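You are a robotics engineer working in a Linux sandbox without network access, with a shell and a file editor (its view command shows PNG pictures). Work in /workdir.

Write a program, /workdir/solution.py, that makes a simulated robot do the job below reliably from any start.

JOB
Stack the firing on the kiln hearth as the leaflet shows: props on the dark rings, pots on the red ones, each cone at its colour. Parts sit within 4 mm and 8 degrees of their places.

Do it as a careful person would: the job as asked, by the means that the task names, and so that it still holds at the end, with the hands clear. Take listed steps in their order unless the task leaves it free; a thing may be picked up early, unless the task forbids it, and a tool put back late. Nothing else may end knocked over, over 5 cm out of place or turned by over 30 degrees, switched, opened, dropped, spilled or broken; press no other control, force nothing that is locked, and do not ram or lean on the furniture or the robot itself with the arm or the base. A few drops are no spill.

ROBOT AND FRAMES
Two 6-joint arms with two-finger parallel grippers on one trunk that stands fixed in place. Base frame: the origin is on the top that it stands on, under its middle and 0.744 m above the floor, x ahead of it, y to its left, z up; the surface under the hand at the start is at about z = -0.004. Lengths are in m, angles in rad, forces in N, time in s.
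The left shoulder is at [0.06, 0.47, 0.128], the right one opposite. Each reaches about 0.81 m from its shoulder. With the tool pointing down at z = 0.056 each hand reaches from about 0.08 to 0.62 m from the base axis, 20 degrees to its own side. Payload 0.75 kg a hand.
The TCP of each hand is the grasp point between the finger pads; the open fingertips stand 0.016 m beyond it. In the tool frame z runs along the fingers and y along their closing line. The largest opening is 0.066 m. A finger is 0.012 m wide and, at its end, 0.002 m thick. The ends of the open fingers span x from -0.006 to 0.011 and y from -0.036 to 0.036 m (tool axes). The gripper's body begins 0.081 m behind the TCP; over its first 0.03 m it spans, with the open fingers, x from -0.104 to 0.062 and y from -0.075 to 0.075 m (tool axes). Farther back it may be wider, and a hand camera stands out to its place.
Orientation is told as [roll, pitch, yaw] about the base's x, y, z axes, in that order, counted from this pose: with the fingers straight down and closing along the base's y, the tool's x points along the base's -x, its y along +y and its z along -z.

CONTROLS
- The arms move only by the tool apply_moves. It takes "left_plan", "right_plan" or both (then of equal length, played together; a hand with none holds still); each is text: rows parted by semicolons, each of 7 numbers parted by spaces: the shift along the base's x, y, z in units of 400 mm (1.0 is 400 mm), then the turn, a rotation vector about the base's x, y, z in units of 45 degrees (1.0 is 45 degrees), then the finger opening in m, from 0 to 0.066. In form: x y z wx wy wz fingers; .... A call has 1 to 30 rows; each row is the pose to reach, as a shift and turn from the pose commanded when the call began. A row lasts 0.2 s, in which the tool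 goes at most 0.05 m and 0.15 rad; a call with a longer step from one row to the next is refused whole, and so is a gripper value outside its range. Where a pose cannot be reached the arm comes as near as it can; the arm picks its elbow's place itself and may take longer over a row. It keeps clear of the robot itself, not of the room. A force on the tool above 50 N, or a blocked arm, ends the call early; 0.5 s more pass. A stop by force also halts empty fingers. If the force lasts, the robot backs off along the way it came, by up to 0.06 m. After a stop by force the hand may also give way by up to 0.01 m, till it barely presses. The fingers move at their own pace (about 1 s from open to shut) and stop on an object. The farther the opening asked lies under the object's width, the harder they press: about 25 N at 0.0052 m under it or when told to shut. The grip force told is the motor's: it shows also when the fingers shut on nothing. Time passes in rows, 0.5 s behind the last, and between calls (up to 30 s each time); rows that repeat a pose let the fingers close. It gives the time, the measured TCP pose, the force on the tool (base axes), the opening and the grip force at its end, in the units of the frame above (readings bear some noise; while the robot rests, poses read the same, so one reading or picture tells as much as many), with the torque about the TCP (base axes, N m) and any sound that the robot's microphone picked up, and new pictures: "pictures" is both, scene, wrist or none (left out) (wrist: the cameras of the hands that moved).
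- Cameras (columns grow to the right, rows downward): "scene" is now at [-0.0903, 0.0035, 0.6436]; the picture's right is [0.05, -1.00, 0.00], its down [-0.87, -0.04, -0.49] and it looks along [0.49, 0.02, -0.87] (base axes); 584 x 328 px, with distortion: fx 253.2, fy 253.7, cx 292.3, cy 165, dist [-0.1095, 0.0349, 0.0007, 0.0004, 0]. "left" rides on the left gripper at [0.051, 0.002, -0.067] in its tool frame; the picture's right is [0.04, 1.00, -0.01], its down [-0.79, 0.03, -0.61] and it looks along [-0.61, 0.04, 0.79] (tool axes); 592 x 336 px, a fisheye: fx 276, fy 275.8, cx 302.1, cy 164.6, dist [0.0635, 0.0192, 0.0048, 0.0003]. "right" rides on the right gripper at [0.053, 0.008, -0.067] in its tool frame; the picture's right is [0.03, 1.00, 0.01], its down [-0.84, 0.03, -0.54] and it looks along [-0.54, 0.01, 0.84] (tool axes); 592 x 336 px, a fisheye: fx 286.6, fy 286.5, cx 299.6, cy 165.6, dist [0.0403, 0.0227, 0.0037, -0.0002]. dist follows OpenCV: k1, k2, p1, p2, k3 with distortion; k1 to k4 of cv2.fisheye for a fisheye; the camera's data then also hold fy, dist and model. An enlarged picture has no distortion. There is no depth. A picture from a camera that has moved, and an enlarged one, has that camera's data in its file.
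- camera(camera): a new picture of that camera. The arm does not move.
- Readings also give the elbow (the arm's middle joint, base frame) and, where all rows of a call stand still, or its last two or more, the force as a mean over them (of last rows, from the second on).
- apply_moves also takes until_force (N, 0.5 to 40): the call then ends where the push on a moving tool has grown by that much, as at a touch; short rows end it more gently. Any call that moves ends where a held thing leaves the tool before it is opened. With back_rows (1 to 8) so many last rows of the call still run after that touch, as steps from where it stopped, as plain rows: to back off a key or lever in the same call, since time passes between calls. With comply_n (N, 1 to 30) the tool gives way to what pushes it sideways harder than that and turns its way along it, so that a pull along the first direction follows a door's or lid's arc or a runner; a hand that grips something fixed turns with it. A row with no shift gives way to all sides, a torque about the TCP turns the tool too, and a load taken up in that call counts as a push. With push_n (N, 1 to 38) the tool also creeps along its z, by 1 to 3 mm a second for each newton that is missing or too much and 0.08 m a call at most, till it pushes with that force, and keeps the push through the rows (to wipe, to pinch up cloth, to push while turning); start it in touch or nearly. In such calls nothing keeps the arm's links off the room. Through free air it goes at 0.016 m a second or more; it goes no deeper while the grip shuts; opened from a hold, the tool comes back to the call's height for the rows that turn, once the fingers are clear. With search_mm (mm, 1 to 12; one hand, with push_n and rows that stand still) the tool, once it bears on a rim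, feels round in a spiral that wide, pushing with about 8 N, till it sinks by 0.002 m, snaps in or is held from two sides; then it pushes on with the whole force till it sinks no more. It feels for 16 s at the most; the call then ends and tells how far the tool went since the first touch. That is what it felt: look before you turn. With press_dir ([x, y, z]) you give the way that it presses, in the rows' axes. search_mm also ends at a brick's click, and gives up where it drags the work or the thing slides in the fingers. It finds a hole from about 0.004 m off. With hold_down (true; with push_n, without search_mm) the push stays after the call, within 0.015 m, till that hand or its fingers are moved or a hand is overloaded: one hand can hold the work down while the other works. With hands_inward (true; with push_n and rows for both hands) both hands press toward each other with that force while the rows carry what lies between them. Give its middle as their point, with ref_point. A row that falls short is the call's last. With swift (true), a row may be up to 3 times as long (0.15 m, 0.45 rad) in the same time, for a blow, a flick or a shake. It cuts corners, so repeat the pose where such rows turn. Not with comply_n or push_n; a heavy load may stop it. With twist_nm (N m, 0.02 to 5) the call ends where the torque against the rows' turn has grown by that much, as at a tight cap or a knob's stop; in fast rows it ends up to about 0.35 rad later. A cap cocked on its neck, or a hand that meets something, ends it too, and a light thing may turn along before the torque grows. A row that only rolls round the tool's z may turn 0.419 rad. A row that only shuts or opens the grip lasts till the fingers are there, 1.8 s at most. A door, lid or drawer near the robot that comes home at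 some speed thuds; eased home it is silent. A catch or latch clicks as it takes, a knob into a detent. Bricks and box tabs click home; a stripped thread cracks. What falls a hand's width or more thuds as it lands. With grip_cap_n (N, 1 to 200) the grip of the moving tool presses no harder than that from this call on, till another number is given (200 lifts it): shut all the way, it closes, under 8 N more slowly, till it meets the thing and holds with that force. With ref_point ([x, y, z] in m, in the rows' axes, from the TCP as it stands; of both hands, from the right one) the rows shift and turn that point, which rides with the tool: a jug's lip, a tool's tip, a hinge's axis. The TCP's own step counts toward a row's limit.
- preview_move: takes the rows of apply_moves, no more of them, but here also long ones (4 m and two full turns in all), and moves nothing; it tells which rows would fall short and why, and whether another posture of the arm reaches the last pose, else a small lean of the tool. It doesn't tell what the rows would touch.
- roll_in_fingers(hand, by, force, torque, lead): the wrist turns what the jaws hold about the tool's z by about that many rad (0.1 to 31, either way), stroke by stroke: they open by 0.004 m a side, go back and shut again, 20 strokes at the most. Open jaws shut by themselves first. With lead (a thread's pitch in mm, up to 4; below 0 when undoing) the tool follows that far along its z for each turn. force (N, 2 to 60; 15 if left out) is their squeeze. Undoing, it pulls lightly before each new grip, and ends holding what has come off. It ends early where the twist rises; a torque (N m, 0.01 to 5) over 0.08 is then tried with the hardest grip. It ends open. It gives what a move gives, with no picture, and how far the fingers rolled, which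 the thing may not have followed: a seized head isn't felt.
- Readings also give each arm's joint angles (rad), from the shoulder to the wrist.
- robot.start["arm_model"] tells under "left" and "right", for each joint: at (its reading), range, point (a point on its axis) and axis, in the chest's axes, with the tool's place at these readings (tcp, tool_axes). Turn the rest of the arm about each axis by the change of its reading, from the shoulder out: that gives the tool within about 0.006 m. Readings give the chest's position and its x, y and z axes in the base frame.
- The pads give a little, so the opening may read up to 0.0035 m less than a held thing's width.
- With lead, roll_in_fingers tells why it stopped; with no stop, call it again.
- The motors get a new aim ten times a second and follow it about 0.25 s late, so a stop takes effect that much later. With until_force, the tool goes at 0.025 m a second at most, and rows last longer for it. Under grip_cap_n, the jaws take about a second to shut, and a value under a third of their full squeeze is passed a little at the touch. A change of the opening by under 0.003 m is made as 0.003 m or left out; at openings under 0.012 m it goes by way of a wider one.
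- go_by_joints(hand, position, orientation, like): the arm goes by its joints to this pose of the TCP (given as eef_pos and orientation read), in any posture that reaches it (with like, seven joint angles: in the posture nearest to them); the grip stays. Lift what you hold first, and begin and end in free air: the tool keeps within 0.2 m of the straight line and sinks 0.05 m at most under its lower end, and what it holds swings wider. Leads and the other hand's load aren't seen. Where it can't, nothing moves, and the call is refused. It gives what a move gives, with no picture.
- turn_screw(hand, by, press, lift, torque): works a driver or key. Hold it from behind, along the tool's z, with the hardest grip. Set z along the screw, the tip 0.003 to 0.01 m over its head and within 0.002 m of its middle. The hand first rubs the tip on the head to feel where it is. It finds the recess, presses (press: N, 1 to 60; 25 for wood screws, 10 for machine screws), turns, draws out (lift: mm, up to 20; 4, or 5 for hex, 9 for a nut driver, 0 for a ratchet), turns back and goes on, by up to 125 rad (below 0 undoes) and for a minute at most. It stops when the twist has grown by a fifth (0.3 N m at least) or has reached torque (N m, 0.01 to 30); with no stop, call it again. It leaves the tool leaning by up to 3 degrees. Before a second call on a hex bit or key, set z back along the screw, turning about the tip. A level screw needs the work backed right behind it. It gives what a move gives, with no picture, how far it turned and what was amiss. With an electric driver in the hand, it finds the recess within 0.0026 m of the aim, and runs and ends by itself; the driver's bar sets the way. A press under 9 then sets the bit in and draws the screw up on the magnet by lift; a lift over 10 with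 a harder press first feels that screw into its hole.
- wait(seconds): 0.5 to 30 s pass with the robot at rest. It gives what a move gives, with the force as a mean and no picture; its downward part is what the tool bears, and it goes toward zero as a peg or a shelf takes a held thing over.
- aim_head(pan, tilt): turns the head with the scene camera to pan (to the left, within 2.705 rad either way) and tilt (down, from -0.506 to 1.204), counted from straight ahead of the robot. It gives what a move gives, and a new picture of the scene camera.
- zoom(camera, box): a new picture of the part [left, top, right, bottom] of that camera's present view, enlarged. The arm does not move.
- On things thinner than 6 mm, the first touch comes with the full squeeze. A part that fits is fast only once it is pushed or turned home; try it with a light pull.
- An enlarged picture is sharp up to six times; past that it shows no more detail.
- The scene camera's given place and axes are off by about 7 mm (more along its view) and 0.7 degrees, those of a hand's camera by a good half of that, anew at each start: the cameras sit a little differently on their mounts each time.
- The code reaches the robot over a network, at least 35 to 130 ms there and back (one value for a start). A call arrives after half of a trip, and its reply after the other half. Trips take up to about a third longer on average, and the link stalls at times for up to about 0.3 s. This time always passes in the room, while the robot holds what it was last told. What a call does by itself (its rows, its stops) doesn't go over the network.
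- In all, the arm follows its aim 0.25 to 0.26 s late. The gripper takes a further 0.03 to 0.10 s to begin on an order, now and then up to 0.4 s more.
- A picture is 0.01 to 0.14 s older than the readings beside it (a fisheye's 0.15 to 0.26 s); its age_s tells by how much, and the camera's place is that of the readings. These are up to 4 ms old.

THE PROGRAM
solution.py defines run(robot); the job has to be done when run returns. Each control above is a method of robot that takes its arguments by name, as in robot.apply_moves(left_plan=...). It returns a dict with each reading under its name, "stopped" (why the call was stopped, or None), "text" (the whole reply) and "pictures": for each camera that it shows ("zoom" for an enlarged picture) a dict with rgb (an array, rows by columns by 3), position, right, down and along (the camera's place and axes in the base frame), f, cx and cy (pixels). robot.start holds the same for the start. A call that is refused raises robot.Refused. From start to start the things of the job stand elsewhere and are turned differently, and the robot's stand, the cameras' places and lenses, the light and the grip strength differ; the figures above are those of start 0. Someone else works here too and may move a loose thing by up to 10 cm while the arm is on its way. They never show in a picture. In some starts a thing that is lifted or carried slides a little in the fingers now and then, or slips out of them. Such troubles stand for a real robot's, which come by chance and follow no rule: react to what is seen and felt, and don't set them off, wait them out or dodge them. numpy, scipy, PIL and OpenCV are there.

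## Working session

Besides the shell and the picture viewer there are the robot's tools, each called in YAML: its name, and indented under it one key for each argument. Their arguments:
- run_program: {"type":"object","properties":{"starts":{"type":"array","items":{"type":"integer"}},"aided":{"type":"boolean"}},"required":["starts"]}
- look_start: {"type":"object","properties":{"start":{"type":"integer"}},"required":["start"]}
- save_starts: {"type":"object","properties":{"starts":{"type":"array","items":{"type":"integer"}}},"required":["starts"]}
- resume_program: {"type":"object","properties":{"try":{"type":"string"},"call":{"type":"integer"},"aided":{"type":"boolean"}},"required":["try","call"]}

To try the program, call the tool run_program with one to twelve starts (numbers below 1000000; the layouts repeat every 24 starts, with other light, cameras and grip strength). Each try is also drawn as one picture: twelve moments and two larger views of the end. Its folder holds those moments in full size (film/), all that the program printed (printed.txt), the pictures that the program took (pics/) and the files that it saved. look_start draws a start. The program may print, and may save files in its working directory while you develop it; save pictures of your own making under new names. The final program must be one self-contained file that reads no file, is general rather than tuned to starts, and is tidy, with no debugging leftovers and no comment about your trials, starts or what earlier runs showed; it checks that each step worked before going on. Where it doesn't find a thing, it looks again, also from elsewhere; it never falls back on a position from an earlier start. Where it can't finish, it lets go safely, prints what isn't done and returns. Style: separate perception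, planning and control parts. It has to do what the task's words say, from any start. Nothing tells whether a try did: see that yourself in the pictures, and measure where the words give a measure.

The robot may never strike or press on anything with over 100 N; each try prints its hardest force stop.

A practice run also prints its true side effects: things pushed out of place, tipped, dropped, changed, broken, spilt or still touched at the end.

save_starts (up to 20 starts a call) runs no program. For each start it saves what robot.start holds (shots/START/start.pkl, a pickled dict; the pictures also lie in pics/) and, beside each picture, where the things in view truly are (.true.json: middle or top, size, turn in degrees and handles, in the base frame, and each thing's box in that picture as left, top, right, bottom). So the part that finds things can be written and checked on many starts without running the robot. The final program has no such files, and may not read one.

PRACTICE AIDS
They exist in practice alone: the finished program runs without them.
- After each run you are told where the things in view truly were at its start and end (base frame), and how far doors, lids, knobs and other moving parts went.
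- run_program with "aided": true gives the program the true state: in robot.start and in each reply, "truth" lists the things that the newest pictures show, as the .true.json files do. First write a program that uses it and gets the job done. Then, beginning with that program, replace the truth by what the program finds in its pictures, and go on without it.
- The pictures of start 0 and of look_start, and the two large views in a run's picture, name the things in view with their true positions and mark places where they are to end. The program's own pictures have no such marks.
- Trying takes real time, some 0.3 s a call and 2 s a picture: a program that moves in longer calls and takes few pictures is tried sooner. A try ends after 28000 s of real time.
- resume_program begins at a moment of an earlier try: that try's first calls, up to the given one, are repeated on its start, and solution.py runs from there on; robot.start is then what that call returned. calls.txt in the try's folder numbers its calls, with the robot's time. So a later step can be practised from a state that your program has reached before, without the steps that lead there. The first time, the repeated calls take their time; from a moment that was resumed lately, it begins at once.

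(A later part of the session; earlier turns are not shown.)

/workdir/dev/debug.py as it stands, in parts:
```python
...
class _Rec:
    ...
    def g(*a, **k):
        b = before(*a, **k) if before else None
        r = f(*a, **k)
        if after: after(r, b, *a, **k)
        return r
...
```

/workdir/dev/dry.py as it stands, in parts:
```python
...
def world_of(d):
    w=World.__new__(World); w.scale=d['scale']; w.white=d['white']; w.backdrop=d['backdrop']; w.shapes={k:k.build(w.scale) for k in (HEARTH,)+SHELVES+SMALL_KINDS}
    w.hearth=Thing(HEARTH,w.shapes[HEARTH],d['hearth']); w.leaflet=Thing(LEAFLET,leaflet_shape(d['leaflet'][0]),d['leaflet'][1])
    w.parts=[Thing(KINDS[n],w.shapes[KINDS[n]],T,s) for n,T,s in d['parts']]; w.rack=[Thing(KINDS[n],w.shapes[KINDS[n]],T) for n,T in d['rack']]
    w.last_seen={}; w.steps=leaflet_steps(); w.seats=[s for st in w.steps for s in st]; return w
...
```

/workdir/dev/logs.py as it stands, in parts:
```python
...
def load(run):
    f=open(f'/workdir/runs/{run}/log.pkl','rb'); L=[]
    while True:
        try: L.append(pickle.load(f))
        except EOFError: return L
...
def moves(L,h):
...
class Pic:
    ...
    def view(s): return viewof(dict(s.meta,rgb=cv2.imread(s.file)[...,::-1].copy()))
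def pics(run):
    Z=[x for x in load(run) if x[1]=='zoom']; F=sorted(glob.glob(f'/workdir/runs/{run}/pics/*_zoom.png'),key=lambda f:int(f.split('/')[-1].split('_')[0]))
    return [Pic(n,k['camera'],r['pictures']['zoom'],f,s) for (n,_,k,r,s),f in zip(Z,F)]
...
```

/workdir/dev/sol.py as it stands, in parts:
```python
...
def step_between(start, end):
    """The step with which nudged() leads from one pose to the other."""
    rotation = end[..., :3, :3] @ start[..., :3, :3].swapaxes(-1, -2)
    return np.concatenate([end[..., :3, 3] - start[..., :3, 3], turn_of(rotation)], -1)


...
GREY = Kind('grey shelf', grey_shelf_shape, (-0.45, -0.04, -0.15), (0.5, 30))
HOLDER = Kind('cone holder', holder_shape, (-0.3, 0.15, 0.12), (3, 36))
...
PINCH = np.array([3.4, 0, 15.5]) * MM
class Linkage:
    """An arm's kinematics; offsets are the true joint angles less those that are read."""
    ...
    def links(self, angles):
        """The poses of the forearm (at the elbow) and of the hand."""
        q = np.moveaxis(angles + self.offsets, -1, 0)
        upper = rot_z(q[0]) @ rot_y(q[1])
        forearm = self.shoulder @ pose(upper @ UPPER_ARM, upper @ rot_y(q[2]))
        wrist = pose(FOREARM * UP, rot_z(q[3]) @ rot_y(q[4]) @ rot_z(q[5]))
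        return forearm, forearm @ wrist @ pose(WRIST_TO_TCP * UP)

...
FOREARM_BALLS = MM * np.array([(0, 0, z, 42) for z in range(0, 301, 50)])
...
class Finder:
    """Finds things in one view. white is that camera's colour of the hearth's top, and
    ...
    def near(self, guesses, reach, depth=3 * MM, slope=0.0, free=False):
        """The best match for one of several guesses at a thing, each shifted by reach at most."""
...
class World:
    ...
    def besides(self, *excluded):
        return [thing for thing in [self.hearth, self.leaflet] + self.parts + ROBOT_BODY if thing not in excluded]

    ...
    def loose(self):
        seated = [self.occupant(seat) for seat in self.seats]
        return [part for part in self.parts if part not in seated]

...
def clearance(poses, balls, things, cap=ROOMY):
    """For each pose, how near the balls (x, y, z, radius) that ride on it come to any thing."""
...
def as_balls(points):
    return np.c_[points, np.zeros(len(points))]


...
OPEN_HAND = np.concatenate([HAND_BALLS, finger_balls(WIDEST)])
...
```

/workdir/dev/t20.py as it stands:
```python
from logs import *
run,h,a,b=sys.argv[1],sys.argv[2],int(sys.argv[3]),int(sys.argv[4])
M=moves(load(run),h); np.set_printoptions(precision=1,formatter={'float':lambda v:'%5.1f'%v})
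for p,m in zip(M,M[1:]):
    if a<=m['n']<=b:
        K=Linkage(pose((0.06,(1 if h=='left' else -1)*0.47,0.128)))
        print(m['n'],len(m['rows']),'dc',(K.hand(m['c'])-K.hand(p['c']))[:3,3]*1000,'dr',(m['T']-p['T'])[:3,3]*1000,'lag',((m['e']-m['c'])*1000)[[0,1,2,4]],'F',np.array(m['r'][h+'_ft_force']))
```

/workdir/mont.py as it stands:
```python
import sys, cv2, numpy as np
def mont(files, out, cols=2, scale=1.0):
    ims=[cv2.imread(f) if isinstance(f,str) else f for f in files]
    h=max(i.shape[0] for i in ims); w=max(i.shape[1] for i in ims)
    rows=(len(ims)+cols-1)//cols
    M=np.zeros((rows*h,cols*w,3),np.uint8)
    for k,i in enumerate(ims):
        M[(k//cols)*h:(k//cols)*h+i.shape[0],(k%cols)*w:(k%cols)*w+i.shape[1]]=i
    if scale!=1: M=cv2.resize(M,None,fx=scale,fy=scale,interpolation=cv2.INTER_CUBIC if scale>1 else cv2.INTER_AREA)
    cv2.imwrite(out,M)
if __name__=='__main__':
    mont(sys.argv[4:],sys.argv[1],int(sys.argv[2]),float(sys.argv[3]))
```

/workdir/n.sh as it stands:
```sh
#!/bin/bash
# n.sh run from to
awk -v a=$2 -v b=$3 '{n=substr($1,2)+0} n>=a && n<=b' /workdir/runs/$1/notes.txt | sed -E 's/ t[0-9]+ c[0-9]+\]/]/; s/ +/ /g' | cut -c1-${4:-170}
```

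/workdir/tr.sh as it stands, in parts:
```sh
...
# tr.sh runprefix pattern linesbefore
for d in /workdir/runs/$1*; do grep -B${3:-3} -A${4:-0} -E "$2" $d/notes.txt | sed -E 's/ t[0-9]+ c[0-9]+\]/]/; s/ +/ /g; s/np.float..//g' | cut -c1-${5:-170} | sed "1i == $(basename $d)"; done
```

run_program:
  starts: [48,49,51,52,57]
  aided: true

```text
start 48: the program ran to its end; ended at 1328 s after 906 calls; force stops 0; side effects: none; picture: runs/023_start48/film.png
truly, at the start (base frame, m): short prop middle [0.198, 0.061, 0.02], turned 98.0 degrees; short prop middle [0.236, 0.036, 0.02], turned -59.0 degrees; short prop middle [0.118, 0.022, 0.02], turned -133.0 degrees; tall prop middle [0.442, -0.166, 0.028], turned -154.0 degrees; tall prop middle [0.474, -0.128, 0.028], turned -32.0 degrees; tall prop middle [0.099, -0.026, 0.028], turned -21.0 degrees; beige kiln shelf middle [0.278, 0.381, 0.014], turned -83.0 degrees; grey kiln shelf middle [0.434, 0.373, 0.014], turned -83.0 degrees; tasting cup middle [0.503, -0.066, 0.015], turned 156.0 degrees; tasting cup middle [0.534, -0.202, 0.015], turned 167.0 degrees; tasting cup middle [0.068, -0.137, 0.015], turned 74.0 degrees; tasting cup middle [0.25, -0.086, 0.015], turned 20.0 degrees; bud vase middle [0.157, 0.332, 0.023], turned -69.0 degrees; bud vase middle [0.503, -0.336, 0.023], turned -155.0 degrees; salt jar middle [0.355, -0.283, 0.014], turned 102.0 degrees; salt jar lid middle [0.294, -0.169, 0.009], turned 72.0 degrees
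truly, at the end (base frame, m): short prop middle [0.407, 0.17, 0.063], turned 84.0 degrees; short prop middle [0.32, 0.168, 0.063], turned 26.0 degrees; short prop middle [0.371, -0.03, 0.063], turned -42.0 degrees; tall prop middle [0.321, 0.168, 0.128], turned -174.0 degrees; tall prop middle [0.372, -0.029, 0.128], turned -23.0 degrees; tall prop middle [0.406, 0.172, 0.128], turned -168.0 degrees; beige kiln shelf middle [0.367, 0.07, 0.092], turned -88.0 degrees; grey kiln shelf middle [0.368, 0.07, 0.165], turned -88.0 degrees; tasting cup middle [0.335, 0.03, 0.058], turned 128.0 degrees; tasting cup middle [0.404, 0.034, 0.058], turned 147.0 degrees; tasting cup middle [0.331, 0.105, 0.058], turned 137.0 degrees; tasting cup middle [0.402, 0.107, 0.058], turned -31.0 degrees; bud vase middle [0.365, 0.132, 0.124], turned -97.0 degrees; bud vase middle [0.369, 0.009, 0.124], turned -46.0 degrees; salt jar middle [0.37, -0.003, 0.188], turned 106.0 degrees; salt jar lid middle [0.37, -0.004, 0.213], turned 32.0 degrees
Setback: there is no clear way for the right arm.
Setback: dropped on purpose.
Setback: dropped on purpose.
Setback: dropped on purpose.
Setback: dropped on purpose.
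Setback: no purple cone can be taken to its place.
Setback: no purple cone can be taken to its place.
Setback: no purple cone can be taken to its place.
Setback: no purple cone can be taken to its place.
Setback: no purple cone can be taken to its place.
Stopped, as the same step has failed again and again. Not in place: purple cone, yellow cone
calls 906 cpu 275

start 49: the program ran to its end; ended at 1565 s after 945 calls; force stops 0; side effects: none; picture: runs/023_start49/film.png
truly, at the start (base frame, m): short prop middle [0.163, -0.06, 0.017], turned -41.0 degrees; short prop middle [0.169, 0.047, 0.017], turned -108.0 degrees; short prop middle [0.139, 0.166, 0.017], turned -28.0 degrees; tall prop middle [0.083, 0.029, 0.026], turned 152.0 degrees; tall prop middle [0.196, 0.093, 0.026], turned -48.0 degrees; tall prop middle [0.17, -0.13, 0.026], turned -74.0 degrees; beige kiln shelf middle [0.262, 0.384, 0.009], turned -100.0 degrees; grey kiln shelf middle [0.422, 0.336, 0.009], turned -95.0 degrees; tasting cup middle [0.157, -0.198, 0.012], turned -59.0 degrees; tasting cup middle [0.163, -0.279, 0.012], turned 70.0 degrees; tasting cup middle [0.51, -0.384, 0.012], turned -108.0 degrees; tasting cup middle [0.332, -0.432, 0.012], turned 69.0 degrees; bud vase middle [0.305, -0.185, 0.021], turned 26.0 degrees; bud vase middle [0.571, -0.274, 0.021], turned 130.0 degrees; salt jar middle [-0.026, -0.195, 0.011], turned -30.0 degrees; salt jar lid middle [0.385, -0.244, 0.005], turned 172.0 degrees
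truly, at the end (base frame, m): short prop middle [0.334, -0.089, 0.064], turned -66.0 degrees; short prop middle [0.295, 0.131, 0.064], turned -42.0 degrees; tall prop middle [0.296, 0.131, 0.135], turned -72.0 degrees; tall prop middle [0.335, -0.089, 0.135], turned -97.0 degrees; beige kiln shelf middle [0.338, 0.02, 0.095], turned -92.0 degrees; grey kiln shelf middle [0.338, 0.019, 0.174], turned -92.0 degrees; tasting cup middle [0.299, -0.019, 0.059], turned 6.0 degrees; tasting cup middle [0.302, 0.062, 0.059], turned 68.0 degrees; tasting cup middle [0.379, 0.058, 0.059], turned -6.0 degrees; tasting cup middle [0.375, -0.021, 0.059], turned 96.0 degrees; salt jar middle [0.336, -0.058, 0.199], turned 123.0 degrees; salt jar lid middle [0.336, -0.059, 0.227], turned 134.0 degrees; cone plaque middle [0.341, 0.104, 0.187], turned -92.0 degrees; yellow cone middle [0.054, -0.34, 0.022], turned 178.0 degrees; purple cone middle [0.374, -0.183, 0.022], turned -34.0 degrees; orange cone middle [0.052, -0.097, -0.005], turned 149.0 degrees
Setback: the vase is not where it was.
Setback: dropped on purpose.
Setback: dropped on purpose.
Setback: dropped on purpose.
Setback: dropped on purpose.
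Setback: the fingers did not shut on the orange cone.
Setback: the orange cone is not where it was.
Setback: the orange cone is not where it was.
Setback: the orange cone is not where it was.
Setback: the orange cone is not where it was.
Setback: the orange cone is not where it was.
Setback: the orange cone is not where it was.
Stopped, as the same step has failed again and again. Not in place: orange cone, purple cone, yellow cone
calls 945 cpu 711

start 51: the program ran to its end; ended at 2252 s after 1525 calls; force stops 0; side effects: none; picture: runs/023_start51/film.png
truly, at the start (base frame, m): short prop middle [0.128, -0.113, 0.015], turned 51.0 degrees; short prop middle [0.193, 0.076, 0.015], turned -155.0 degrees; short prop middle [0.167, -0.031, 0.015], turned -67.0 degrees; tall prop middle [0.243, -0.05, 0.022], turned -127.0 degrees; tall prop middle [0.141, 0.101, 0.022], turned 117.0 degrees; tall prop middle [0.26, -0.198, 0.022], turned -124.0 degrees; beige kiln shelf middle [0.245, 0.298, 0.007], turned -90.0 degrees; grey kiln shelf middle [0.424, 0.276, 0.006], turned -101.0 degrees; tasting cup middle [0.413, -0.205, 0.011], turned 0.0 degrees; tasting cup middle [0.112, -0.332, 0.011], turned 71.0 degrees; tasting cup middle [0.417, -0.269, 0.011], turned -15.0 degrees; tasting cup middle [0.298, -0.436, 0.011], turned -119.0 degrees; bud vase middle [0.502, -0.304, 0.018], turned -90.0 degrees; bud vase middle [0.254, 0.01, 0.018], turned -1.0 degrees; salt jar middle [0.309, -0.273, 0.01], turned -95.0 degrees; salt jar lid middle [0.502, -0.181, 0.004], turned 60.0 degrees
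truly, at the end (base frame, m): short prop middle [0.382, -0.106, 0.056], turned 109.0 degrees; short prop middle [0.359, 0.089, 0.056], turned 177.0 degrees; tall prop middle [0.444, 0.08, 0.118], turned -89.0 degrees; tall prop middle [0.362, 0.089, 0.118], turned 143.0 degrees; tall prop middle [0.383, -0.106, 0.118], turned 124.0 degrees; beige kiln shelf middle [0.396, -0.01, 0.083], turned -95.0 degrees; grey kiln shelf middle [0.393, -0.014, 0.153], turned -97.0 degrees; tasting cup middle [0.422, -0.048, 0.051], turned -36.0 degrees; tasting cup middle [0.429, 0.02, 0.051], turned -77.0 degrees; tasting cup middle [0.354, -0.042, 0.051], turned 36.0 degrees; tasting cup middle [0.363, 0.029, 0.051], turned -107.0 degrees; bud vase middle [0.4, 0.047, 0.114], turned 119.0 degrees; bud vase middle [0.386, -0.069, 0.114], turned 61.0 degrees; salt jar middle [0.385, -0.079, 0.175], turned -1.0 degrees; salt jar lid middle [0.385, -0.079, 0.199], turned -62.0 degrees; cone plaque middle [0.4, 0.062, 0.164], turned -96.0 degrees
Setback: the left arm did not get there: stopped in row 6 (left hand): the held thing left the tool.
Setback: the grey shelf is not where it was.
Setback: the left arm did not get there: stopped in row 6 (left hand): the held thing left the tool.
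Setback: the vase is not where it was.
Setback: dropped on purpose.
Setback: dropped on purpose.
Setback: dropped on purpose.
Setback: dropped on purpose.
Setback: no yellow cone can be taken to its place.
Setback: no yellow cone can be taken to its place.
Setback: no yellow cone can be taken to its place.
Setback: no yellow cone can be taken to its place.
Setback: no yellow cone can be taken to its place.
Stopped, as the same step has failed again and again. Not in place: yellow cone
calls 1525 cpu 361

start 52: the program ran to its end; ended at 987 s after 693 calls; force stops 0; side effects: none; picture: runs/023_start52/film.png
truly, at the start (base frame, m): short prop middle [0.091, 0.08, 0.02], turned -175.0 degrees; short prop middle [0.195, 0.034, 0.02], turned -29.0 degrees; short prop middle [0.077, 0.181, 0.02], turned 180.0 degrees; tall prop middle [0.142, 0.173, 0.028], turned 152.0 degrees; tall prop middle [0.468, 0.027, 0.028], turned 3.0 degrees; tall prop middle [0.373, -0.187, 0.028], turned -56.0 degrees; beige kiln shelf middle [0.257, 0.454, 0.015], turned -98.0 degrees; grey kiln shelf middle [0.423, 0.389, 0.015], turned -110.0 degrees; tasting cup middle [0.518, -0.239, 0.016], turned -109.0 degrees; tasting cup middle [0.371, -0.333, 0.016], turned -178.0 degrees; tasting cup middle [0.217, -0.191, 0.016], turned 5.0 degrees; tasting cup middle [0.265, -0.298, 0.016], turned 11.0 degrees; bud vase middle [0.162, -0.203, 0.024], turned 92.0 degrees; bud vase middle [0.351, -0.229, 0.024], turned 113.0 degrees; salt jar middle [0.273, -0.404, 0.015], turned -130.0 degrees; salt jar lid middle [0.094, 0.009, 0.009], turned 164.0 degrees
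truly, at the end (base frame, m): short prop middle [0.34, -0.016, 0.063], turned -72.0 degrees; short prop middle [0.314, 0.187, 0.063], turned 159.0 degrees; tall prop middle [0.312, 0.188, 0.129], turned 177.0 degrees; tall prop middle [0.399, 0.181, 0.129], turned 72.0 degrees; tall prop middle [0.341, -0.015, 0.129], turned -54.0 degrees; beige kiln shelf middle [0.347, 0.086, 0.092], turned -95.0 degrees; grey kiln shelf middle [0.347, 0.085, 0.166], turned -95.0 degrees; tasting cup middle [0.386, 0.118, 0.059], turned -16.0 degrees; tasting cup middle [0.31, 0.05, 0.059], turned -10.0 degrees; tasting cup middle [0.38, 0.044, 0.059], turned -136.0 degrees; tasting cup middle [0.317, 0.123, 0.059], turned -129.0 degrees; bud vase middle [0.353, 0.147, 0.124], turned -122.0 degrees; bud vase middle [0.343, 0.025, 0.124], turned -27.0 degrees; salt jar middle [0.342, 0.013, 0.189], turned -173.0 degrees; salt jar lid middle [0.343, 0.012, 0.214], turned -89.0 degrees; cone plaque middle [0.352, 0.163, 0.177], turned -94.0 degrees
Setback: dropped on purpose.
Setback: dropped on purpose.
Setback: no orange cone can be taken to its place.
Setback: no orange cone can be taken to its place.
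Setback: no orange cone can be taken to its place.
Setback: no orange cone can be taken to its place.
Setback: no orange cone can be taken to its place.
Stopped, as the same step has failed again and again. Not in place: orange cone, purple cone, yellow cone
calls 693 cpu 118

start 57: the program ran to its end; ended at 1025 s after 685 calls; force stops 0; side effects: none; picture: runs/023_start57/film.png
truly, at the start (base frame, m): short prop middle [0.229, 0.105, 0.026], turned -70.0 degrees; short prop middle [0.174, 0.134, 0.026], turned -34.0 degrees; short prop middle [0.184, -0.019, 0.026], turned -106.0 degrees; tall prop middle [0.145, 0.082, 0.034], turned 41.0 degrees; tall prop middle [0.196, 0.186, 0.034], turned -83.0 degrees; tall prop middle [0.469, -0.305, 0.034], turned 119.0 degrees; beige kiln shelf middle [0.267, 0.366, 0.019], turned -92.0 degrees; grey kiln shelf middle [0.422, 0.354, 0.019], turned -88.0 degrees; tasting cup middle [0.415, -0.378, 0.021], turned -92.0 degrees; tasting cup middle [0.268, -0.17, 0.021], turned -115.0 degrees; tasting cup middle [0.172, -0.298, 0.021], turned 134.0 degrees; tasting cup middle [0.564, -0.312, 0.021], turned -28.0 degrees; bud vase middle [0.525, -0.444, 0.029], turned 88.0 degrees; bud vase middle [0.097, -0.228, 0.029], turned 32.0 degrees; salt jar middle [0.377, -0.192, 0.02], turned -106.0 degrees; salt jar lid middle [0.609, -0.184, 0.014], turned 151.0 degrees
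truly, at the end (base frame, m): short prop middle [0.426, 0.149, 0.071], turned -80.0 degrees; short prop middle [0.335, 0.153, 0.071], turned 38.0 degrees; short prop middle [0.369, -0.063, 0.071], turned -123.0 degrees; tall prop middle [0.428, 0.148, 0.141], turned 69.0 degrees; tall prop middle [0.336, 0.154, 0.141], turned -70.0 degrees; tall prop middle [0.371, -0.061, 0.141], turned 139.0 degrees; beige kiln shelf middle [0.375, 0.045, 0.102], turned -93.0 degrees; grey kiln shelf middle [0.375, 0.043, 0.18], turned -93.0 degrees; tasting cup middle [0.34, 0.085, 0.066], turned -116.0 degrees; tasting cup middle [0.411, 0.003, 0.066], turned -125.0 degrees; tasting cup middle [0.336, 0.005, 0.066], turned -116.0 degrees; tasting cup middle [0.415, 0.081, 0.066], turned -58.0 degrees; bud vase middle [0.378, 0.11, 0.136], turned -140.0 degrees; bud vase middle [0.372, -0.02, 0.136], turned -150.0 degrees; salt jar middle [0.372, -0.034, 0.205], turned -79.0 degrees; salt jar lid middle [0.371, -0.035, 0.231], turned 179.0 degrees
Setback: dropped on purpose.
Setback: dropped on purpose.
Setback: dropped on purpose.
Setback: the right hand cannot get there.
Setback: the orange cone cannot be put down as it is held.
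Setback: the orange cone cannot be put down as it is held.
Setback: the orange cone cannot be put down as it is held.
Setback: the orange cone cannot be put down as it is held.
Stopped, as the same step has failed again and again. Not in place: orange cone, purple cone, yellow cone
calls 685 cpu 128
```

```bash
cd /workdir; for d in runs/023_*; do echo == $d; sed -n '/DROP/,$p' $d/notes.txt | grep -E "DROP|STOCK|SCOUT|TROUBLE|ASIDE|Error" | grep -v "on purpose" | sed -E 's/ t[0-9]+ c[0-9]+\]/]/; s/ +/ /g; s/np.float..//g; s/\.[0-9]([] ])/\1/g; s/missing \[\] //; s/[(),]//g' | tr -d "'" | cut -c1-130 | head -32; done
```

```text
== runs/023_start48
[532] DROP jar [ 370 -165 144] yaw -12 tilt 3
[547] STOCK new [jar [ 338 -235 20] yaw -178 tilt 89 0.91]
[547] MOVE jar right ASIDE cost 10 lean 50 from [ 338 -235 20] yaw -178 tilt 89 to [ 150. -120. -3] yaw 146 tilt 0
[609] MOVE cone holder right ASIDE cost 6 lean 0 from [ 431 -296 -3] yaw -171 tilt 0 to [150. 60. -3] yaw -90 tilt 0
[679] DROP lid [ 300 -166 247] yaw -0 tilt 0
[695] STOCK new [lid [ 305 -151. -3] yaw 0 tilt 0 0.84]
[728] MOVE orange cone right ASIDE cost 13 lean -20 from [ 161 -344 -3] yaw -110 tilt 0 to [135. -60. -3] yaw -120 tilt 0
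[741] DROP orange cone [ 176 -298 79] yaw -111 tilt 1
[756] STOCK new [orange cone [ 181 -328. 9] yaw 59 tilt 107 0.83]
[757] MOVE orange cone right ASIDE cost 28 lean 75 from [ 181 -328. 9] yaw 59 tilt 107 to [140 -69 -0] yaw -59 tilt 22
[802] STOCK new [orange cone [143. -73 -3] yaw -59 tilt 0 0.86]
[847] DROP purple cone [199 61 173] yaw -15 tilt 0
[862] STOCK new [purple cone [239 0 5] yaw 2 tilt 96 0.81]
[862] TROUBLE no purple cone can be taken to its place
[873] STOCK new []
[873] TROUBLE no purple cone can be taken to its place
[884] STOCK new []
[884] TROUBLE no purple cone can be taken to its place
[895] STOCK new []
[895] TROUBLE no purple cone can be taken to its place
[906] STOCK new []
[906] TROUBLE no purple cone can be taken to its place
[906] TROUBLE the same step has failed again and again
== runs/023_start49
[481] DROP jar [ 12 -159 74] yaw -10 tilt 0
[496] STOCK new [jar [ 23 -207 17] yaw 1 tilt 89 1.0]
[496] MOVE jar right ASIDE cost 9 lean 50 from [ 23 -207 17] yaw 1 tilt 89 to [ 90. -135. -8] yaw 150 tilt 0
[552] MOVE cone holder right ASIDE cost 8 lean 20 from [ 423. -419 -8] yaw -176 tilt 0 to [135. 150. -8] yaw -150 tilt 0
[593] DROP cone holder [137. 139 223] yaw -150 tilt 0
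[608] STOCK new [cone holder [143 125 -8] yaw -153 tilt 0 0.99]
[650] DROP lid [ 392 -241 129. ] yaw 0 tilt 0
[665] STOCK new [lid [ 389 -244 -8] yaw -0 tilt 0 0.89]
[698] MOVE orange cone right ASIDE cost 7 lean 0 from [ 357 -381 -8] yaw -59 tilt 0 to [ 150. -120. -8] yaw -150 tilt 0
[710] DROP orange cone [ 359 -381 111] yaw -61 tilt 0
[725] STOCK new [orange cone [ 341. -347 6] yaw 88 tilt 108 0.87]
[726] MOVE orange cone right ASIDE cost 39 lean 105 from [ 341. -347 6] yaw 88 tilt 108 to [135 -93 6] yaw -62 tilt 108
[766] STOCK new [orange cone [136. -94 5] yaw -61 tilt 108 0.87]
[767] MOVE orange cone right ASIDE cost 25 lean -60 from [136. -94 5] yaw -61 tilt 108 to [ 96. -130 -5] yaw -61 tilt 23
[779] TROUBLE the fingers did not shut on the orange cone
[796] STOCK new []
[797] MOVE orange cone right ASIDE cost 27 lean 75 from [131 -83 6] yaw -61 tilt 108 to [ 100 -126 -5] yaw -31 tilt 23
[840] STOCK new [orange cone [ 80 -115 1] yaw -16 tilt 91 0.8]
[841] MOVE orange cone right ASIDE cost 37 lean -105 from [ 80 -115 1] yaw -16 tilt 91 to [149 -88 1] yaw 104 tilt 91
[844] TROUBLE the orange cone is not where it was
[857] STOCK new [orange cone [ 80 -115 1] yaw -15 tilt 91 0.8]
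[858] MOVE orange cone right ASIDE cost 39 lean 105 from [ 80 -115 1] yaw -15 tilt 91 to [134. -92 1] yaw 135 tilt 91
[864] TROUBLE the orange cone is not where it was
[880] STOCK new [orange cone [ 80 -115 1] yaw -16 tilt 91 0.8]
[881] MOVE orange cone right ASIDE cost 40 lean -105 from [ 80 -115 1] yaw -16 tilt 91 to [149 -88 1] yaw 104 tilt 91
[884] TROUBLE the orange cone is not where it was
[897] STOCK new [orange cone [ 80 -115 1] yaw -16 tilt 91 0.8]
[898] MOVE orange cone right ASIDE cost 42 lean 105 from [ 80 -115 1] yaw -16 tilt 91 to [134. -92 1] yaw 134 tilt 91
[904] TROUBLE the orange cone is not where it was
[920] STOCK new [orange cone [ 80 -115 1] yaw -16 tilt 90 0.8]
[921] MOVE orange cone right ASIDE cost 42 lean -105 from [ 80 -115 1] yaw -16 tilt 90 to [149 -88 1] yaw 104 tilt 90
[924] TROUBLE the orange cone is not where it was
== runs/023_start51
[1090] DROP jar [ 76 -169 39] yaw 54 tilt 2
[1106] STOCK new [jar [ 70 -168 -7] yaw 0 tilt 0 0.98]
[1133] MOVE cone holder right ASIDE cost 7 lean 0 from [ 513 -483 -7] yaw 19 tilt 0 to [180. 0. -7] yaw 180 tilt 0
[1253] DROP lid [ 472 -207 164] yaw -1 tilt 1
[1268] STOCK new [lid [ 491 -197 -7] yaw -0 tilt 0 0.79]
[1301] MOVE orange cone right ASIDE cost 8 lean 0 from [ 440. -308 -7] yaw -94 tilt 0 to [210. -60. -7] yaw -150 tilt 0
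[1312] DROP orange cone [ 419. -317 70] yaw -94 tilt 1
[1327] STOCK new [orange cone [ 431 -310 -7] yaw -98 tilt 0 0.92]
[1328] MOVE orange cone right ASIDE cost 8 lean 0 from [ 431 -310 -7] yaw -98 tilt 0 to [210. -60. -7] yaw 180 tilt 0
[1392] MOVE purple cone right ASIDE cost 8 lean 0 from [ 273. -212. -7] yaw 112 tilt 0 to [210. -60. -7] yaw 180 tilt 0
[1453] MOVE yellow cone right ASIDE cost 7 lean 0 from [ 108 -252. -7] yaw 104 tilt 0 to [210. 0. -7] yaw 180 tilt 0
[1466] DROP yellow cone [ 130 -239 30] yaw 132 tilt 0
[1481] STOCK new [yellow cone [ 132 -240 1] yaw 118 tilt 96 0.94]
[1481] TROUBLE no yellow cone can be taken to its place
[1492] STOCK new []
[1492] TROUBLE no yellow cone can be taken to its place
[1503] STOCK new []
[1503] TROUBLE no yellow cone can be taken to its place
[1514] STOCK new []
[1514] TROUBLE no yellow cone can be taken to its place
[1525] STOCK new []
[1525] TROUBLE no yellow cone can be taken to its place
[1525] TROUBLE the same step has failed again and again
== runs/023_start52
[468] DROP jar [ 273 -403 77] yaw 0 tilt 0
[483] STOCK new [jar [ 278 -401 -4] yaw 0 tilt 0 0.96]
[512] MOVE cone holder right ASIDE cost 7 lean 0 from [ 435. -349 -4] yaw 175 tilt 0 to [150. -90. -4] yaw -150 tilt 0
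[614] MOVE orange cone right ASIDE cost 6 lean 0 from [ 270 -146 -4] yaw 59 tilt 0 to [150. -30. -4] yaw -120 tilt 0
[628] DROP orange cone [ 270 -147 116. ] yaw 58 tilt 0
[644] STOCK new [orange cone [ 288 -142. 3] yaw 71 tilt 90 0.95]
[645] TROUBLE no orange cone can be taken to its place
[656] STOCK new []
[657] TROUBLE no orange cone can be taken to its place
[668] STOCK new []
[669] TROUBLE no orange cone can be taken to its place
[680] STOCK new []
[681] TROUBLE no orange cone can be taken to its place
[692] STOCK new []
[693] TROUBLE no orange cone can be taken to its place
[693] TROUBLE the same step has failed again and again
== runs/023_start57
[448] DROP jar [ 378 -192 179] yaw -0 tilt 0
[463] STOCK new [jar [ 376 -187 0] yaw -0 tilt 0 0.89]
[488] MOVE cone holder right ASIDE cost 6 lean 0 from [ 310 -282 0] yaw 146 tilt 0 to [165. 0. 0] yaw 180 tilt 0
[501] DROP cone holder [ 275 -246 102] yaw 153 tilt 0
[516] STOCK new [cone holder [ 286 -301 0] yaw 148 tilt 0 0.99]
[516] MOVE cone holder right ASIDE cost 6 lean 0 from [ 286 -301 0] yaw 148 tilt 0 to [165. 0. 0] yaw 180 tilt 0
[634] MOVE orange cone right ASIDE cost 13 lean -20 from [ 205 -433 0] yaw -132 tilt 0 to [150. 120. 0] yaw -150 tilt 0
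[646] DROP orange cone [ 205 -432 117] yaw -131 tilt 0
[661] STOCK new [orange cone [ 255 -425. 14] yaw -2 tilt 107 0.93]
[662] MOVE orange cone right ASIDE cost 29 lean 75 from [ 255 -425. 14] yaw -2 tilt 107 to [149 -71 3] yaw -91 tilt 22
[677] TROUBLE the right hand cannot get there
[677] TROUBLE the orange cone cannot be put down as it is held
[677] TROUBLE the orange cone cannot be put down as it is held
[677] TROUBLE the orange cone cannot be put down as it is held
[677] TROUBLE the orange cone cannot be put down as it is held
[677] TROUBLE the same step has failed again and again
[677] TROUBLE the orange cone cannot be put down as it is held
```

```bash
cd /workdir; grep -E "MOVE|TROUBLE|FORGET" runs/023_start51/notes.txt | sed -E 's/ t[0-9]+ c[0-9]+\]/]/; s/ +/ /g; s/\.[0-9]([] ])/\1/g; s/ to .*//' | cut -c1-90 | awk '{n=substr($1,2)+0} n>200 && n<1200'; grep -o "^\[[0-9]* .*REVIEW.*grey shelf [^;]*" runs/023_start51/notes.txt | sed -E 's/ t.*grey shelf//' | tr '\n' ' '
```

```text
[221] MOVE cup right seat cost 3 lean 0 from [344 -50 34] yaw 54 tilt 0
[248] MOVE cup right seat cost 4 lean 10 from [ 289 -435 -7] yaw -1 tilt 0
[276] MOVE beige shelf left seat cost 5 lean 20 from [242 298 2] yaw -90 tilt 5
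[293] TROUBLE the left arm did not get there: stopped in row 6 (left hand): the held thing
[293] FORGET beige shelf [244 295 28] yaw -90 tilt 6
[308] MOVE beige shelf left seat cost 5 lean -20 from [243 296 3. ] yaw -90 tilt 5
[336] MOVE tall prop left seat cost 3 lean 10 from [237 -50 -7] yaw -1 tilt 0
[371] MOVE tall prop left seat cost 3 lean 0 from [137. 101 -7] yaw -1 tilt 0
[400] MOVE tall prop right seat cost 3 lean 0 from [ 253 -198 -7] yaw -1 tilt 0
[426] MOVE vase right seat cost 5 lean 20 from [248 10 -7] yaw -1 tilt 0
[457] MOVE vase right seat cost 3 lean 0 from [ 494 -304 -7] yaw -1 tilt 0
[485] MOVE grey shelf left seat cost 16 lean 50 from [421 275 2] yaw -101 tilt 5
[490] FORGET grey shelf [422. 274 3] yaw -101 tilt 5
[490] TROUBLE the grey shelf is not where it was
[505] MOVE grey shelf left seat cost 19 lean 50 from [421 275 2] yaw -101 tilt 5
[517] TROUBLE the left arm did not get there: stopped in row 6 (left hand): the held thing
[517] FORGET grey shelf [426 272 31] yaw -101 tilt 6
[532] MOVE grey shelf left seat cost 22 lean 50 from [420 274 2] yaw -101 tilt 5
[568] FORGET grey shelf [386 -11 151] yaw -96 tilt 0
[578] FORGET purple cone [ 199 -123 -7] yaw -2 tilt 0
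[579] FORGET tall prop [356 87 89] yaw 1 tilt 0
[579] FORGET tall prop [ 375 -105 89] yaw -7 tilt 0
[579] FORGET vase [392 47 89] yaw 68 tilt 0
[579] FORGET vase [378 -68 89] yaw 53 tilt 0
[580] MOVE jar right ASIDE cost 7 lean 0 from [ 300 -273. -7] yaw -1 tilt 0
[607] MOVE tall prop right ASIDE cost 9 lean -50 from [ 333 -222. 4] yaw -79 tilt 89
[635] MOVE purple cone right ASIDE cost 22 lean 50 from [ 196 -165 1] yaw 76 tilt 90
[664] FORGET purple cone [ 271 -213 -6] yaw 116 tilt 8
[677] MOVE tall prop left ASIDE cost 10 lean -50 from [ 65 109 4] yaw 114 tilt 89
[708] MOVE vase right ASIDE cost 11 lean 50 from [ 507 -119 9] yaw -89 tilt 89
[739] FORGET vase [ 93 -61 -5] yaw 160 tilt 8
[752] MOVE tall prop left seat cost 3 lean 10 from [443 89 89] yaw 23 tilt 0
[787] MOVE tall prop left seat cost 3 lean 0 from [ 73 180. -7] yaw -157 tilt 0
[816] MOVE tall prop right seat cost 3 lean 0 from [ 209 -270 -7] yaw 151 tilt 0
[855] MOVE vase right ASIDE cost 26 lean -90 from [511 -78 16] yaw 33 tilt 103
[858] FORGET vase [511 -78 16] yaw 33 tilt 103
[858] TROUBLE the vase is not where it was
[874] MOVE vase right ASIDE cost 22 lean 75 from [518 -69 9] yaw -137 tilt 88
[905] FORGET vase [ 160 -213 10. ] yaw 129 tilt 88
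[918] MOVE vase left ASIDE cost 11 lean -50 from [ 156 -210 9] yaw 44 tilt 88
[947] FORGET vase [ 78 181. -5] yaw -150 tilt 8
[960] MOVE vase right seat cost 6 lean 30 from [ 90 -60 -7] yaw 0 tilt 0
[990] MOVE vase left seat cost 6 lean 30 from [ 74 180 -7] yaw 0 tilt 0
[1023] MOVE vase right seat cost 3 lean 0 from [377 -72 89] yaw 91 tilt 0
[1049] MOVE grey shelf left seat cost 6 lean 30 from [223 -4 -8] yaw -106 tilt 0
[1078] MOVE jar right seat cost 3 lean 10 from [ 75 -166 -7] yaw 53 tilt 0
[1091] TROUBLE dropped on purpose
[1091] FORGET jar [ 76 -168 40] yaw 54 tilt 2
[1106] MOVE jar right seat cost 3 lean 10 from [ 70 -168 -7] yaw 0 tilt 0
[1133] MOVE cone holder right ASIDE cost 7 lean 0 from [ 513 -483 -7] yaw 19 tilt 0
[1162] MOVE cone holder left seat cost 3 lean 10 from [179 -1 -7] yaw -180 tilt 0
[1189] MOVE jar right seat cost 3 lean 10 from [378 -83 159] yaw 38 tilt 0
[568 LOST 0.97  [1077  0.76 0.7/0.4 [1105  0.79 0.7/0.3 
```

```bash
cd /workdir; ./n.sh 023_start51 533 568 200; echo; ./n.sh 023_start51 1116 1132 150 | grep -v -E "near|glide [0-9]{3}"; ./n.sh 023_start51 1172 1189 150 | grep -v -E "near|glide [0-9]{3}"; ls runs/023_start51/o05[3-6]* | tr '\n' ' '
```

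```text
[533] glide 288mm [ 0.5 1.3 -1.6] at [366. 292. 88.] gap 44.4
[534] glide 28mm [-1.2 -0.3 -1.4] at [364. 291. 58.] gap 44.4
[535] near grey shelf 0.90 [-0.1 -1.1 1.1] [-0.2 0. -0.1]
[536] glide 45mm [-1.6 0.7 -1.1] at [397. 281. 30.] gap 44.4
[537] near grey shelf 0.87 [0.3 0.4 0.3] [ 0. 0.3 -0. ]
[542] steer 20.1/2.5 11.2/1.3 6.6/0.4 3.3/0.4 2.0/0.2 0.6/0.8
[543] spread 0.0 -> 27.8 force 34 [ 0.8 -0.2 -0.2] [ 0. -0.2 0.1]
[544] glide 20mm [-3.4 1.7 -6.6] at [411. 279. 33.] gap 27.8
[545] glide 160mm [-0.5 3.4 -2.7] at [411. 282. 191.] gap 27.8
[546] glide 295mm [-2.9 -0.4 -4.6] at [376. -11. 183.] gap 27.8
[547] held grey shelf 1.00 [ -4. 24.5 -17. ] [ 5. 25.6 8.5]
[547] base hearth 0.00 [ 0.1 -0.2 0. ] [-0. -0. -0.]
[548] glide 25mm [-0.6 1.4 -6.5] at [364. -29. 188.] gap 27.8
[549] held grey shelf 1.00 [ -3.9 2. -13. ] [4.6 6.7 8.5]
[549] base hearth 0.00 [ 0. -0.1 0. ] [-0. -0. -0.]
[549] steer -5.9/6.2
[550] glide 19mm [-0.2 -0.3 -7. ] at [361. -26. 200.] gap 27.8
[551] held grey shelf 0.93 [ 6.8 16.4 -0.6] [ 0. 0. -0.1]
[551] base hearth 0.00 [0. 0. 0.] [0. 0. 0.]
[561] steer 6.2/17.4 18.3/6.1 14.5/1.8 8.1/0.2 5.4/0.7 4.8/1.5 5.3/1.9 3.5/1.0 1.9/0.9 1.4/0.2 1.1/0.2
[562] spread 44.9 -> 44.7 force 0 [ 0. -0.7 4. ] [-0.2 -1.2 -0.1]
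[563] glide 20mm [-0.9 -0.5 -0.1] at [336. -33. 201.] gap 44.7
[564] glide 45mm [ 0.3 -0.9 -1.4] at [296. -14. 203.] gap 44.7
[565] glide 30mm [-1.1 0.4 -0.7] at [295. -14. 232.] gap 44.7
[567] glide 516mm [-1.3 0.1 1. ] at [299. 500. 281.] gap 44.7
[568] FORGET grey shelf [386.6 -11.3 151.1] yaw -96 tilt 0
[568] REVIEW grey shelf LOST 0.97 ;

[1116] glide 20mm [-5.4 -2.1 0.1] at [ 67. -170. 49.] gap 44.4
[1117] glide 30mm [-3.5 -2.4 -0. ] at [ 63. -172. 79.] gap 44.4
[1119] glide 66mm [2.3 2.1 2.9] at [381. -77. 218.] gap 44.4
[1120] held jar 0.98 [-0.9 -1.2 0.1] [-0.3 0.3 -0. ]
[1120] base grey shelf 0.78 [ 1.2 0.3 -0.3] [-0. 0. 0.]
[1121] glide 9mm [1.4 1.5 4.1] at [382. -76. 213.] gap 44.4
[1122] held jar 0.97 [ 0. -0. 0.] [-0. -0. -0.]
[1122] base grey shelf 0.75 [ 0.9 0.2 -0.3] [-0. 0. 0.]
[1127] steer 18.1/2.3 3.8/0.6 2.5/0.7 2.3/0.5 1.1/0.9 -0.4/0.4
[1128] spread 63.6 -> 63.5 force 0 [0. 0. 0.] [0. 0. 0.]
[1129] glide 20mm [0.9 1.2 6. ] at [380. -79. 219.] gap 63.5
[1130] glide 40mm [-0.8 0.5 8.7] at [374. -86. 267.] gap 63.5
[1132] REVIEW jar 0.97 0.6/0.0;
[1172] spread 0.0 -> 32.8 force 33 [-0.3 -0.5 0.3] [-0.1 0.1 -0. ]
[1173] glide 20mm [ 1.5 0.8 -2. ] at [181. -0. 30.] gap 32.8
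[1176] held cone holder 0.91 [-0.4 -0.1 -0.2] [-0.9 0.3 -0. ]
[1176] base grey shelf 0.43 [-0. 0. -0.2] [ 0. -0. 0.4]
[1177] glide 4mm [ 0.5 0.3 -2.9] at [395. 63. 189.] gap 32.8
[1178] held cone holder 0.92 [ 0. -0. 0.] [-0.1 0. 0. ]
[1178] base grey shelf 0.35 [ 0.1 -0.1 -0.2] [-0. -0. 0.1]
[1183] steer 11.1/0.6 5.0/0.5 4.1/0.2 3.7/0.1 1.1/0.4 0.4/1.6
[1184] spread 50.5 -> 50.8 force 0 [-0.1 1.1 -2.5] [ 0.2 0.1 -0. ]
[1185] glide 19mm [ 0.4 1.6 -1.3] at [393. 64. 194.] gap 51.0
[1186] glide 47mm [0.3 0.1 0.3] at [385. 62. 241.] gap 51.0
[1188] REVIEW jar 0.98 3.8/0.0; cone holder 0.91 4.8/0.7;
[1189] PUT holder 1 1.09 -1.32 0.22 0.11 -0.09 -0.15 -0.09 -4.75 0.00
[1189] MOVE jar right seat cost 3.5 lean 10 from [378.5 -83.4 159.5] yaw 38 tilt 0 to [378.3 -79.7 159.5] yaw -97 tilt 0
runs/023_start51/o0531.jpg runs/023_start51/o0535.jpg runs/023_start51/o0537.jpg runs/023_start51/o0547.jpg runs/023_start51/o0549.jpg runs/023_start51/o0551.jpg runs/023_start51/o0568.jpg 
```

```bash
cd /workdir; python3 mont.py pics/a.png 3 0.7 runs/023_start51/o0{537,547,549}.jpg runs/023_start51/o{1132,1176,1188}.jpg; ./n.sh 023_start51 1173 1175 150; cd dev; python3 t20.py 023_start51 left 1173 1175;  python3 t20.py 023_start51 right 1129 1133
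```

```text
[1173] glide 20mm [ 1.5 0.8 -2. ] at [181. -0. 30.] gap 32.8
[1174] glide 240mm [ 1.6 -0.5 0.2] at [183. -1. 271.] gap 32.8
[1175] glide 233mm [ 0.9 -2. -2.3] at [395. 61. 196.] gap 32.8
1173 6 dc [  2.5  -1.8  39.2] dr [  1.6   0.9  18.0] lag [ -3.9  46.0  14.7  -3.6] F [ -0.5  -0.2  -5.3]
1174 11 dc [ -1.8  14.3 238.1] dr [  2.8   0.4 240.2] lag [ -0.4  49.2   2.8   3.5] F [ -0.4   0.5  -5.2]
1175 18 dc [214.0  57.2 -91.7] dr [210.8  62.4 -75.7] lag [ -4.2  12.2   6.8   1.4] F [ -4.0   5.8  -2.3]
1129 6 dc [ -0.4  -0.6  25.0] dr [ -0.8  -1.2  25.3] lag [-14.0  65.3 -29.8  16.8] F [ -3.7  -3.5  -4.9]
1130 7 dc [ -5.6  -7.5  43.3] dr [ -5.7  -6.4  47.8] lag [-13.0  60.0 -34.8  19.8] F [ -4.2  -5.7  -5.1]
1131 19 dc [-65.1 -425.0  -4.6] dr [-63.5 -426.5   7.1] lag [ 14.6  55.6 -19.3  -2.6] F [  5.8  -0.4   4.0]
```

View /workdir/pics/a.png

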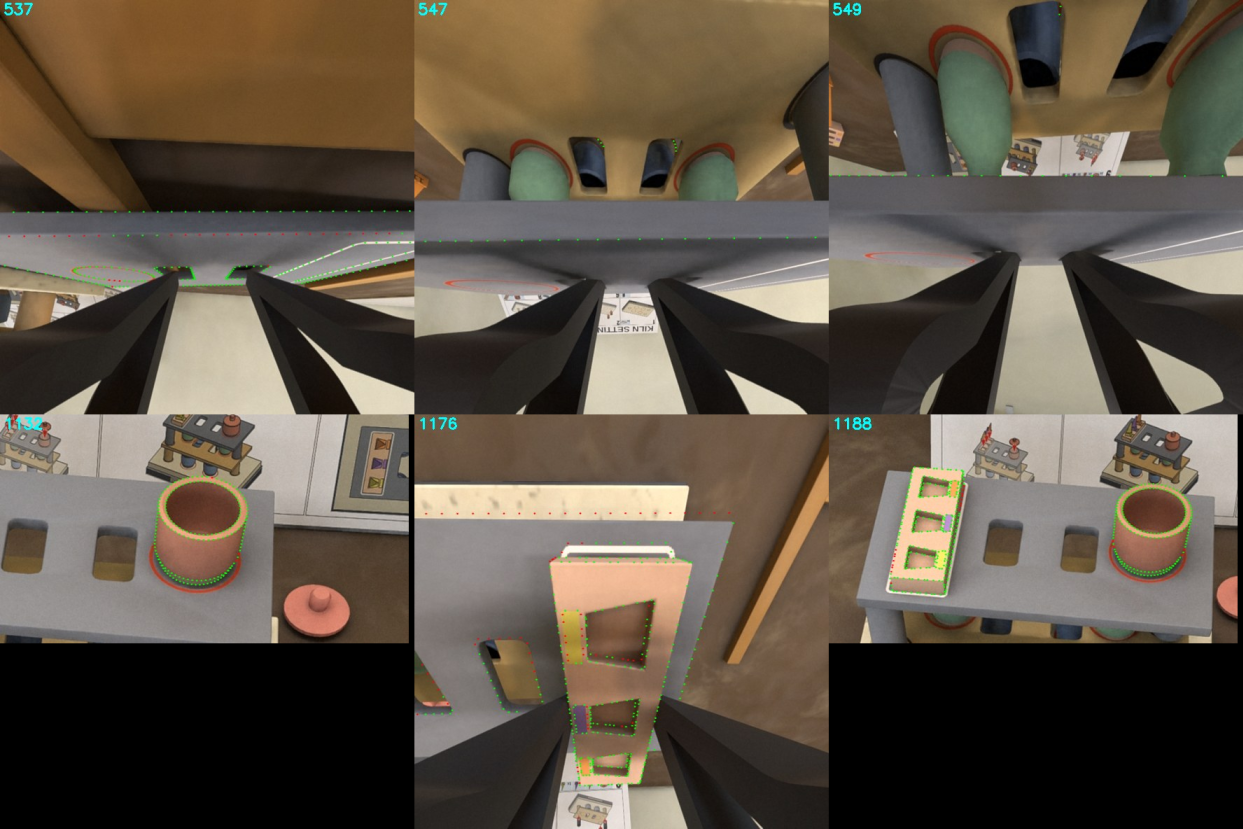

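```bash
cd /workdir; ./n.sh 023_start51 1133 1166 150 | grep -E "glide|MOVE"; cd dev; cat > t25.py <<'EOF'
from logs import *
run='023_start51'; P=pics(run)
for p in P:
    if p.cam=='scene' and 1130<p.n<1190:
        w=world_of(p.snap); v=p.view(); v.camera=p.snap['head']; g=[x for x in w.parts if x.kind is GREY][0]; r=Finder(v,None,w.besides(g)).near([g],0.008,0); print(p.n,'%.2f'%r.score,step_between(g.pose,r.pose)*1000)
L=load(run); s=[p.snap for p in P if p.n<1140][-1]; w=world_of(s); hold=[x for x in w.parts if x.kind is HOLDER][0]; stack=[x for x in w.parts if x not in w.loose()]
for i,h in enumerate(('left','right')):
    K=Linkage(s['arms'][i]['shoulder'],s['arms'][i]['offsets'])
    for m in moves(L,h):
        if 1130<m['n']<1176 and len(m['rows'])>6:
            fa,hd=K.links(m['rows']); print(h,m['n'],'hand %.0f forearm %.0f tcp %.0f'%(clearance(hd,OPEN_HAND,stack,0.2).min()*1000,clearance(fa,FOREARM_BALLS,stack,0.2).min()*1000,clearance(hd,as_balls([PINCH]),stack,0.2).min()*1000),(m['e']-m['c'])*1000)
EOF
python3 t25.py
```

```text
[1133] MOVE cone holder right ASIDE cost 7.0 lean 0 from [ 513.8 -483.2 -7.2] yaw 19 tilt 0 to [180. 0. -7.2] yaw 180 tilt 0
[1134] glide 290mm [4.6 9.7 0.3] at [ 520. -477. 76.] gap 50.5
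[1136] glide 46mm [6. 4.6 1.8] at [ 521. -483. 33.] gap 50.5
[1143] glide 20mm [ 4.6 -1.1 -2.1] at [ 519. -488. 28.] gap 32.8
[1144] glide 104mm [ 5.1 6.7 -1.6] at [ 494. -481. 126.] gap 32.8
[1146] glide 534mm [ 3.2 -1.6 -2.3] at [159. -95. 268.] gap 32.8
[1147] glide 258mm [ 2.3 0.8 -0.6] at [182. 4. 30.] gap 32.8
[1149] glide 5mm [ 2.1 -0.5 -2.2] at [182. 3. 23.] gap 32.8
[1157] glide 20mm [0.6 1. 1. ] at [180. 4. 30.] gap 51.0
[1158] glide 44mm [ 0.9 -1. 0. ] at [179. 3. 75.] gap 51.0
[1159] glide 104mm [-0.1 -1.3 -0.7] at [172. -28. 174.] gap 51.0
[1160] glide 501mm [ 4.1 2.4 -5.2] at [ 304. -498. 275.] gap 51.0
[1162] MOVE cone holder left seat cost 3.9 lean 10 from [179.9 -1.3 -7.2] yaw -180 tilt 0 to [394.7 62.7 159.5] yaw -97 tilt 0
[1163] glide 501mm [1.6 0.6 1.3] at [174. 39. 138.] gap 50.8
[1164] glide 68mm [-0.7 -1.6 1.1] at [179. 7. 77.] gap 50.8
[1166] glide 46mm [-0.6 0.5 1.2] at [179. 2. 33.] gap 50.8
1132 0.84 [-0.344  0.277 -0.     0.     0.    -0.619]
1133 0.80 [ 1.03  0.74 -0.   -0.    0.   -0.22]
1161 0.00 [35.554 25.313  0.     0.     0.     0.   ]
1162 0.79 [ 0.985  0.742 -0.    -0.     0.    -1.755]
1188 0.71 [-0.003 -4.068 -0.    -0.     0.    -2.433]
1189 0.69 [ 0.996 -3.171 -0.     0.     0.    -1.751]
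left 1163 hand 27 forearm 138 tcp 47 [ 3.824  1.156 15.208  5.309  7.177 -6.413]
left 1164 hand 70 forearm 112 tcp 148 [ 0.383  3.26  14.122  0.685  1.577 -1.084]
left 1166 hand 70 forearm 111 tcp 149 [-0.172 -0.303  1.186  5.141  4.574  0.322]
left 1174 hand 60 forearm 106 tcp 136 [-0.425 49.248  2.802 -5.017  3.462  4.005]
left 1175 hand 28 forearm 148 tcp 29 [-4.239 12.221  6.781 -3.264  1.413  9.524]
right 1131 hand 78 forearm 185 tcp 79 [ 14.604  55.639 -19.253  -5.423  -2.567  -0.187]
right 1134 hand 200 forearm 200 tcp 200 [ -4.506  35.975 -28.041   7.494  20.365 -18.72 ]
right 1136 hand 200 forearm 200 tcp 200 [  2.454  36.86  -49.043  15.699  26.659 -19.863]
right 1144 hand 200 forearm 200 tcp 200 [ -2.51   75.442 -27.543  12.959   8.889 -19.081]
right 1145 hand 48 forearm 163 tcp 61 [-17.987  62.91   -3.485   1.46    3.523 -21.011]
right 1146 hand 73 forearm 198 tcp 77 [-17.147  51.83    4.444  -5.251  -0.32  -19.818]
right 1147 hand 76 forearm 115 tcp 155 [-16.309  30.815 -29.201  -6.735  19.753 -26.732]
right 1158 hand 78 forearm 121 tcp 155 [-19.161  62.014  -3.249  -1.09    6.037 -25.631]
right 1159 hand 79 forearm 122 tcp 156 [-15.016  52.127   9.357  -4.871  -5.506 -24.399]
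right 1160 hand 43 forearm 156 tcp 49 [ 14.277  51.016 -14.955  -6.293 -11.36   -1.137]
```

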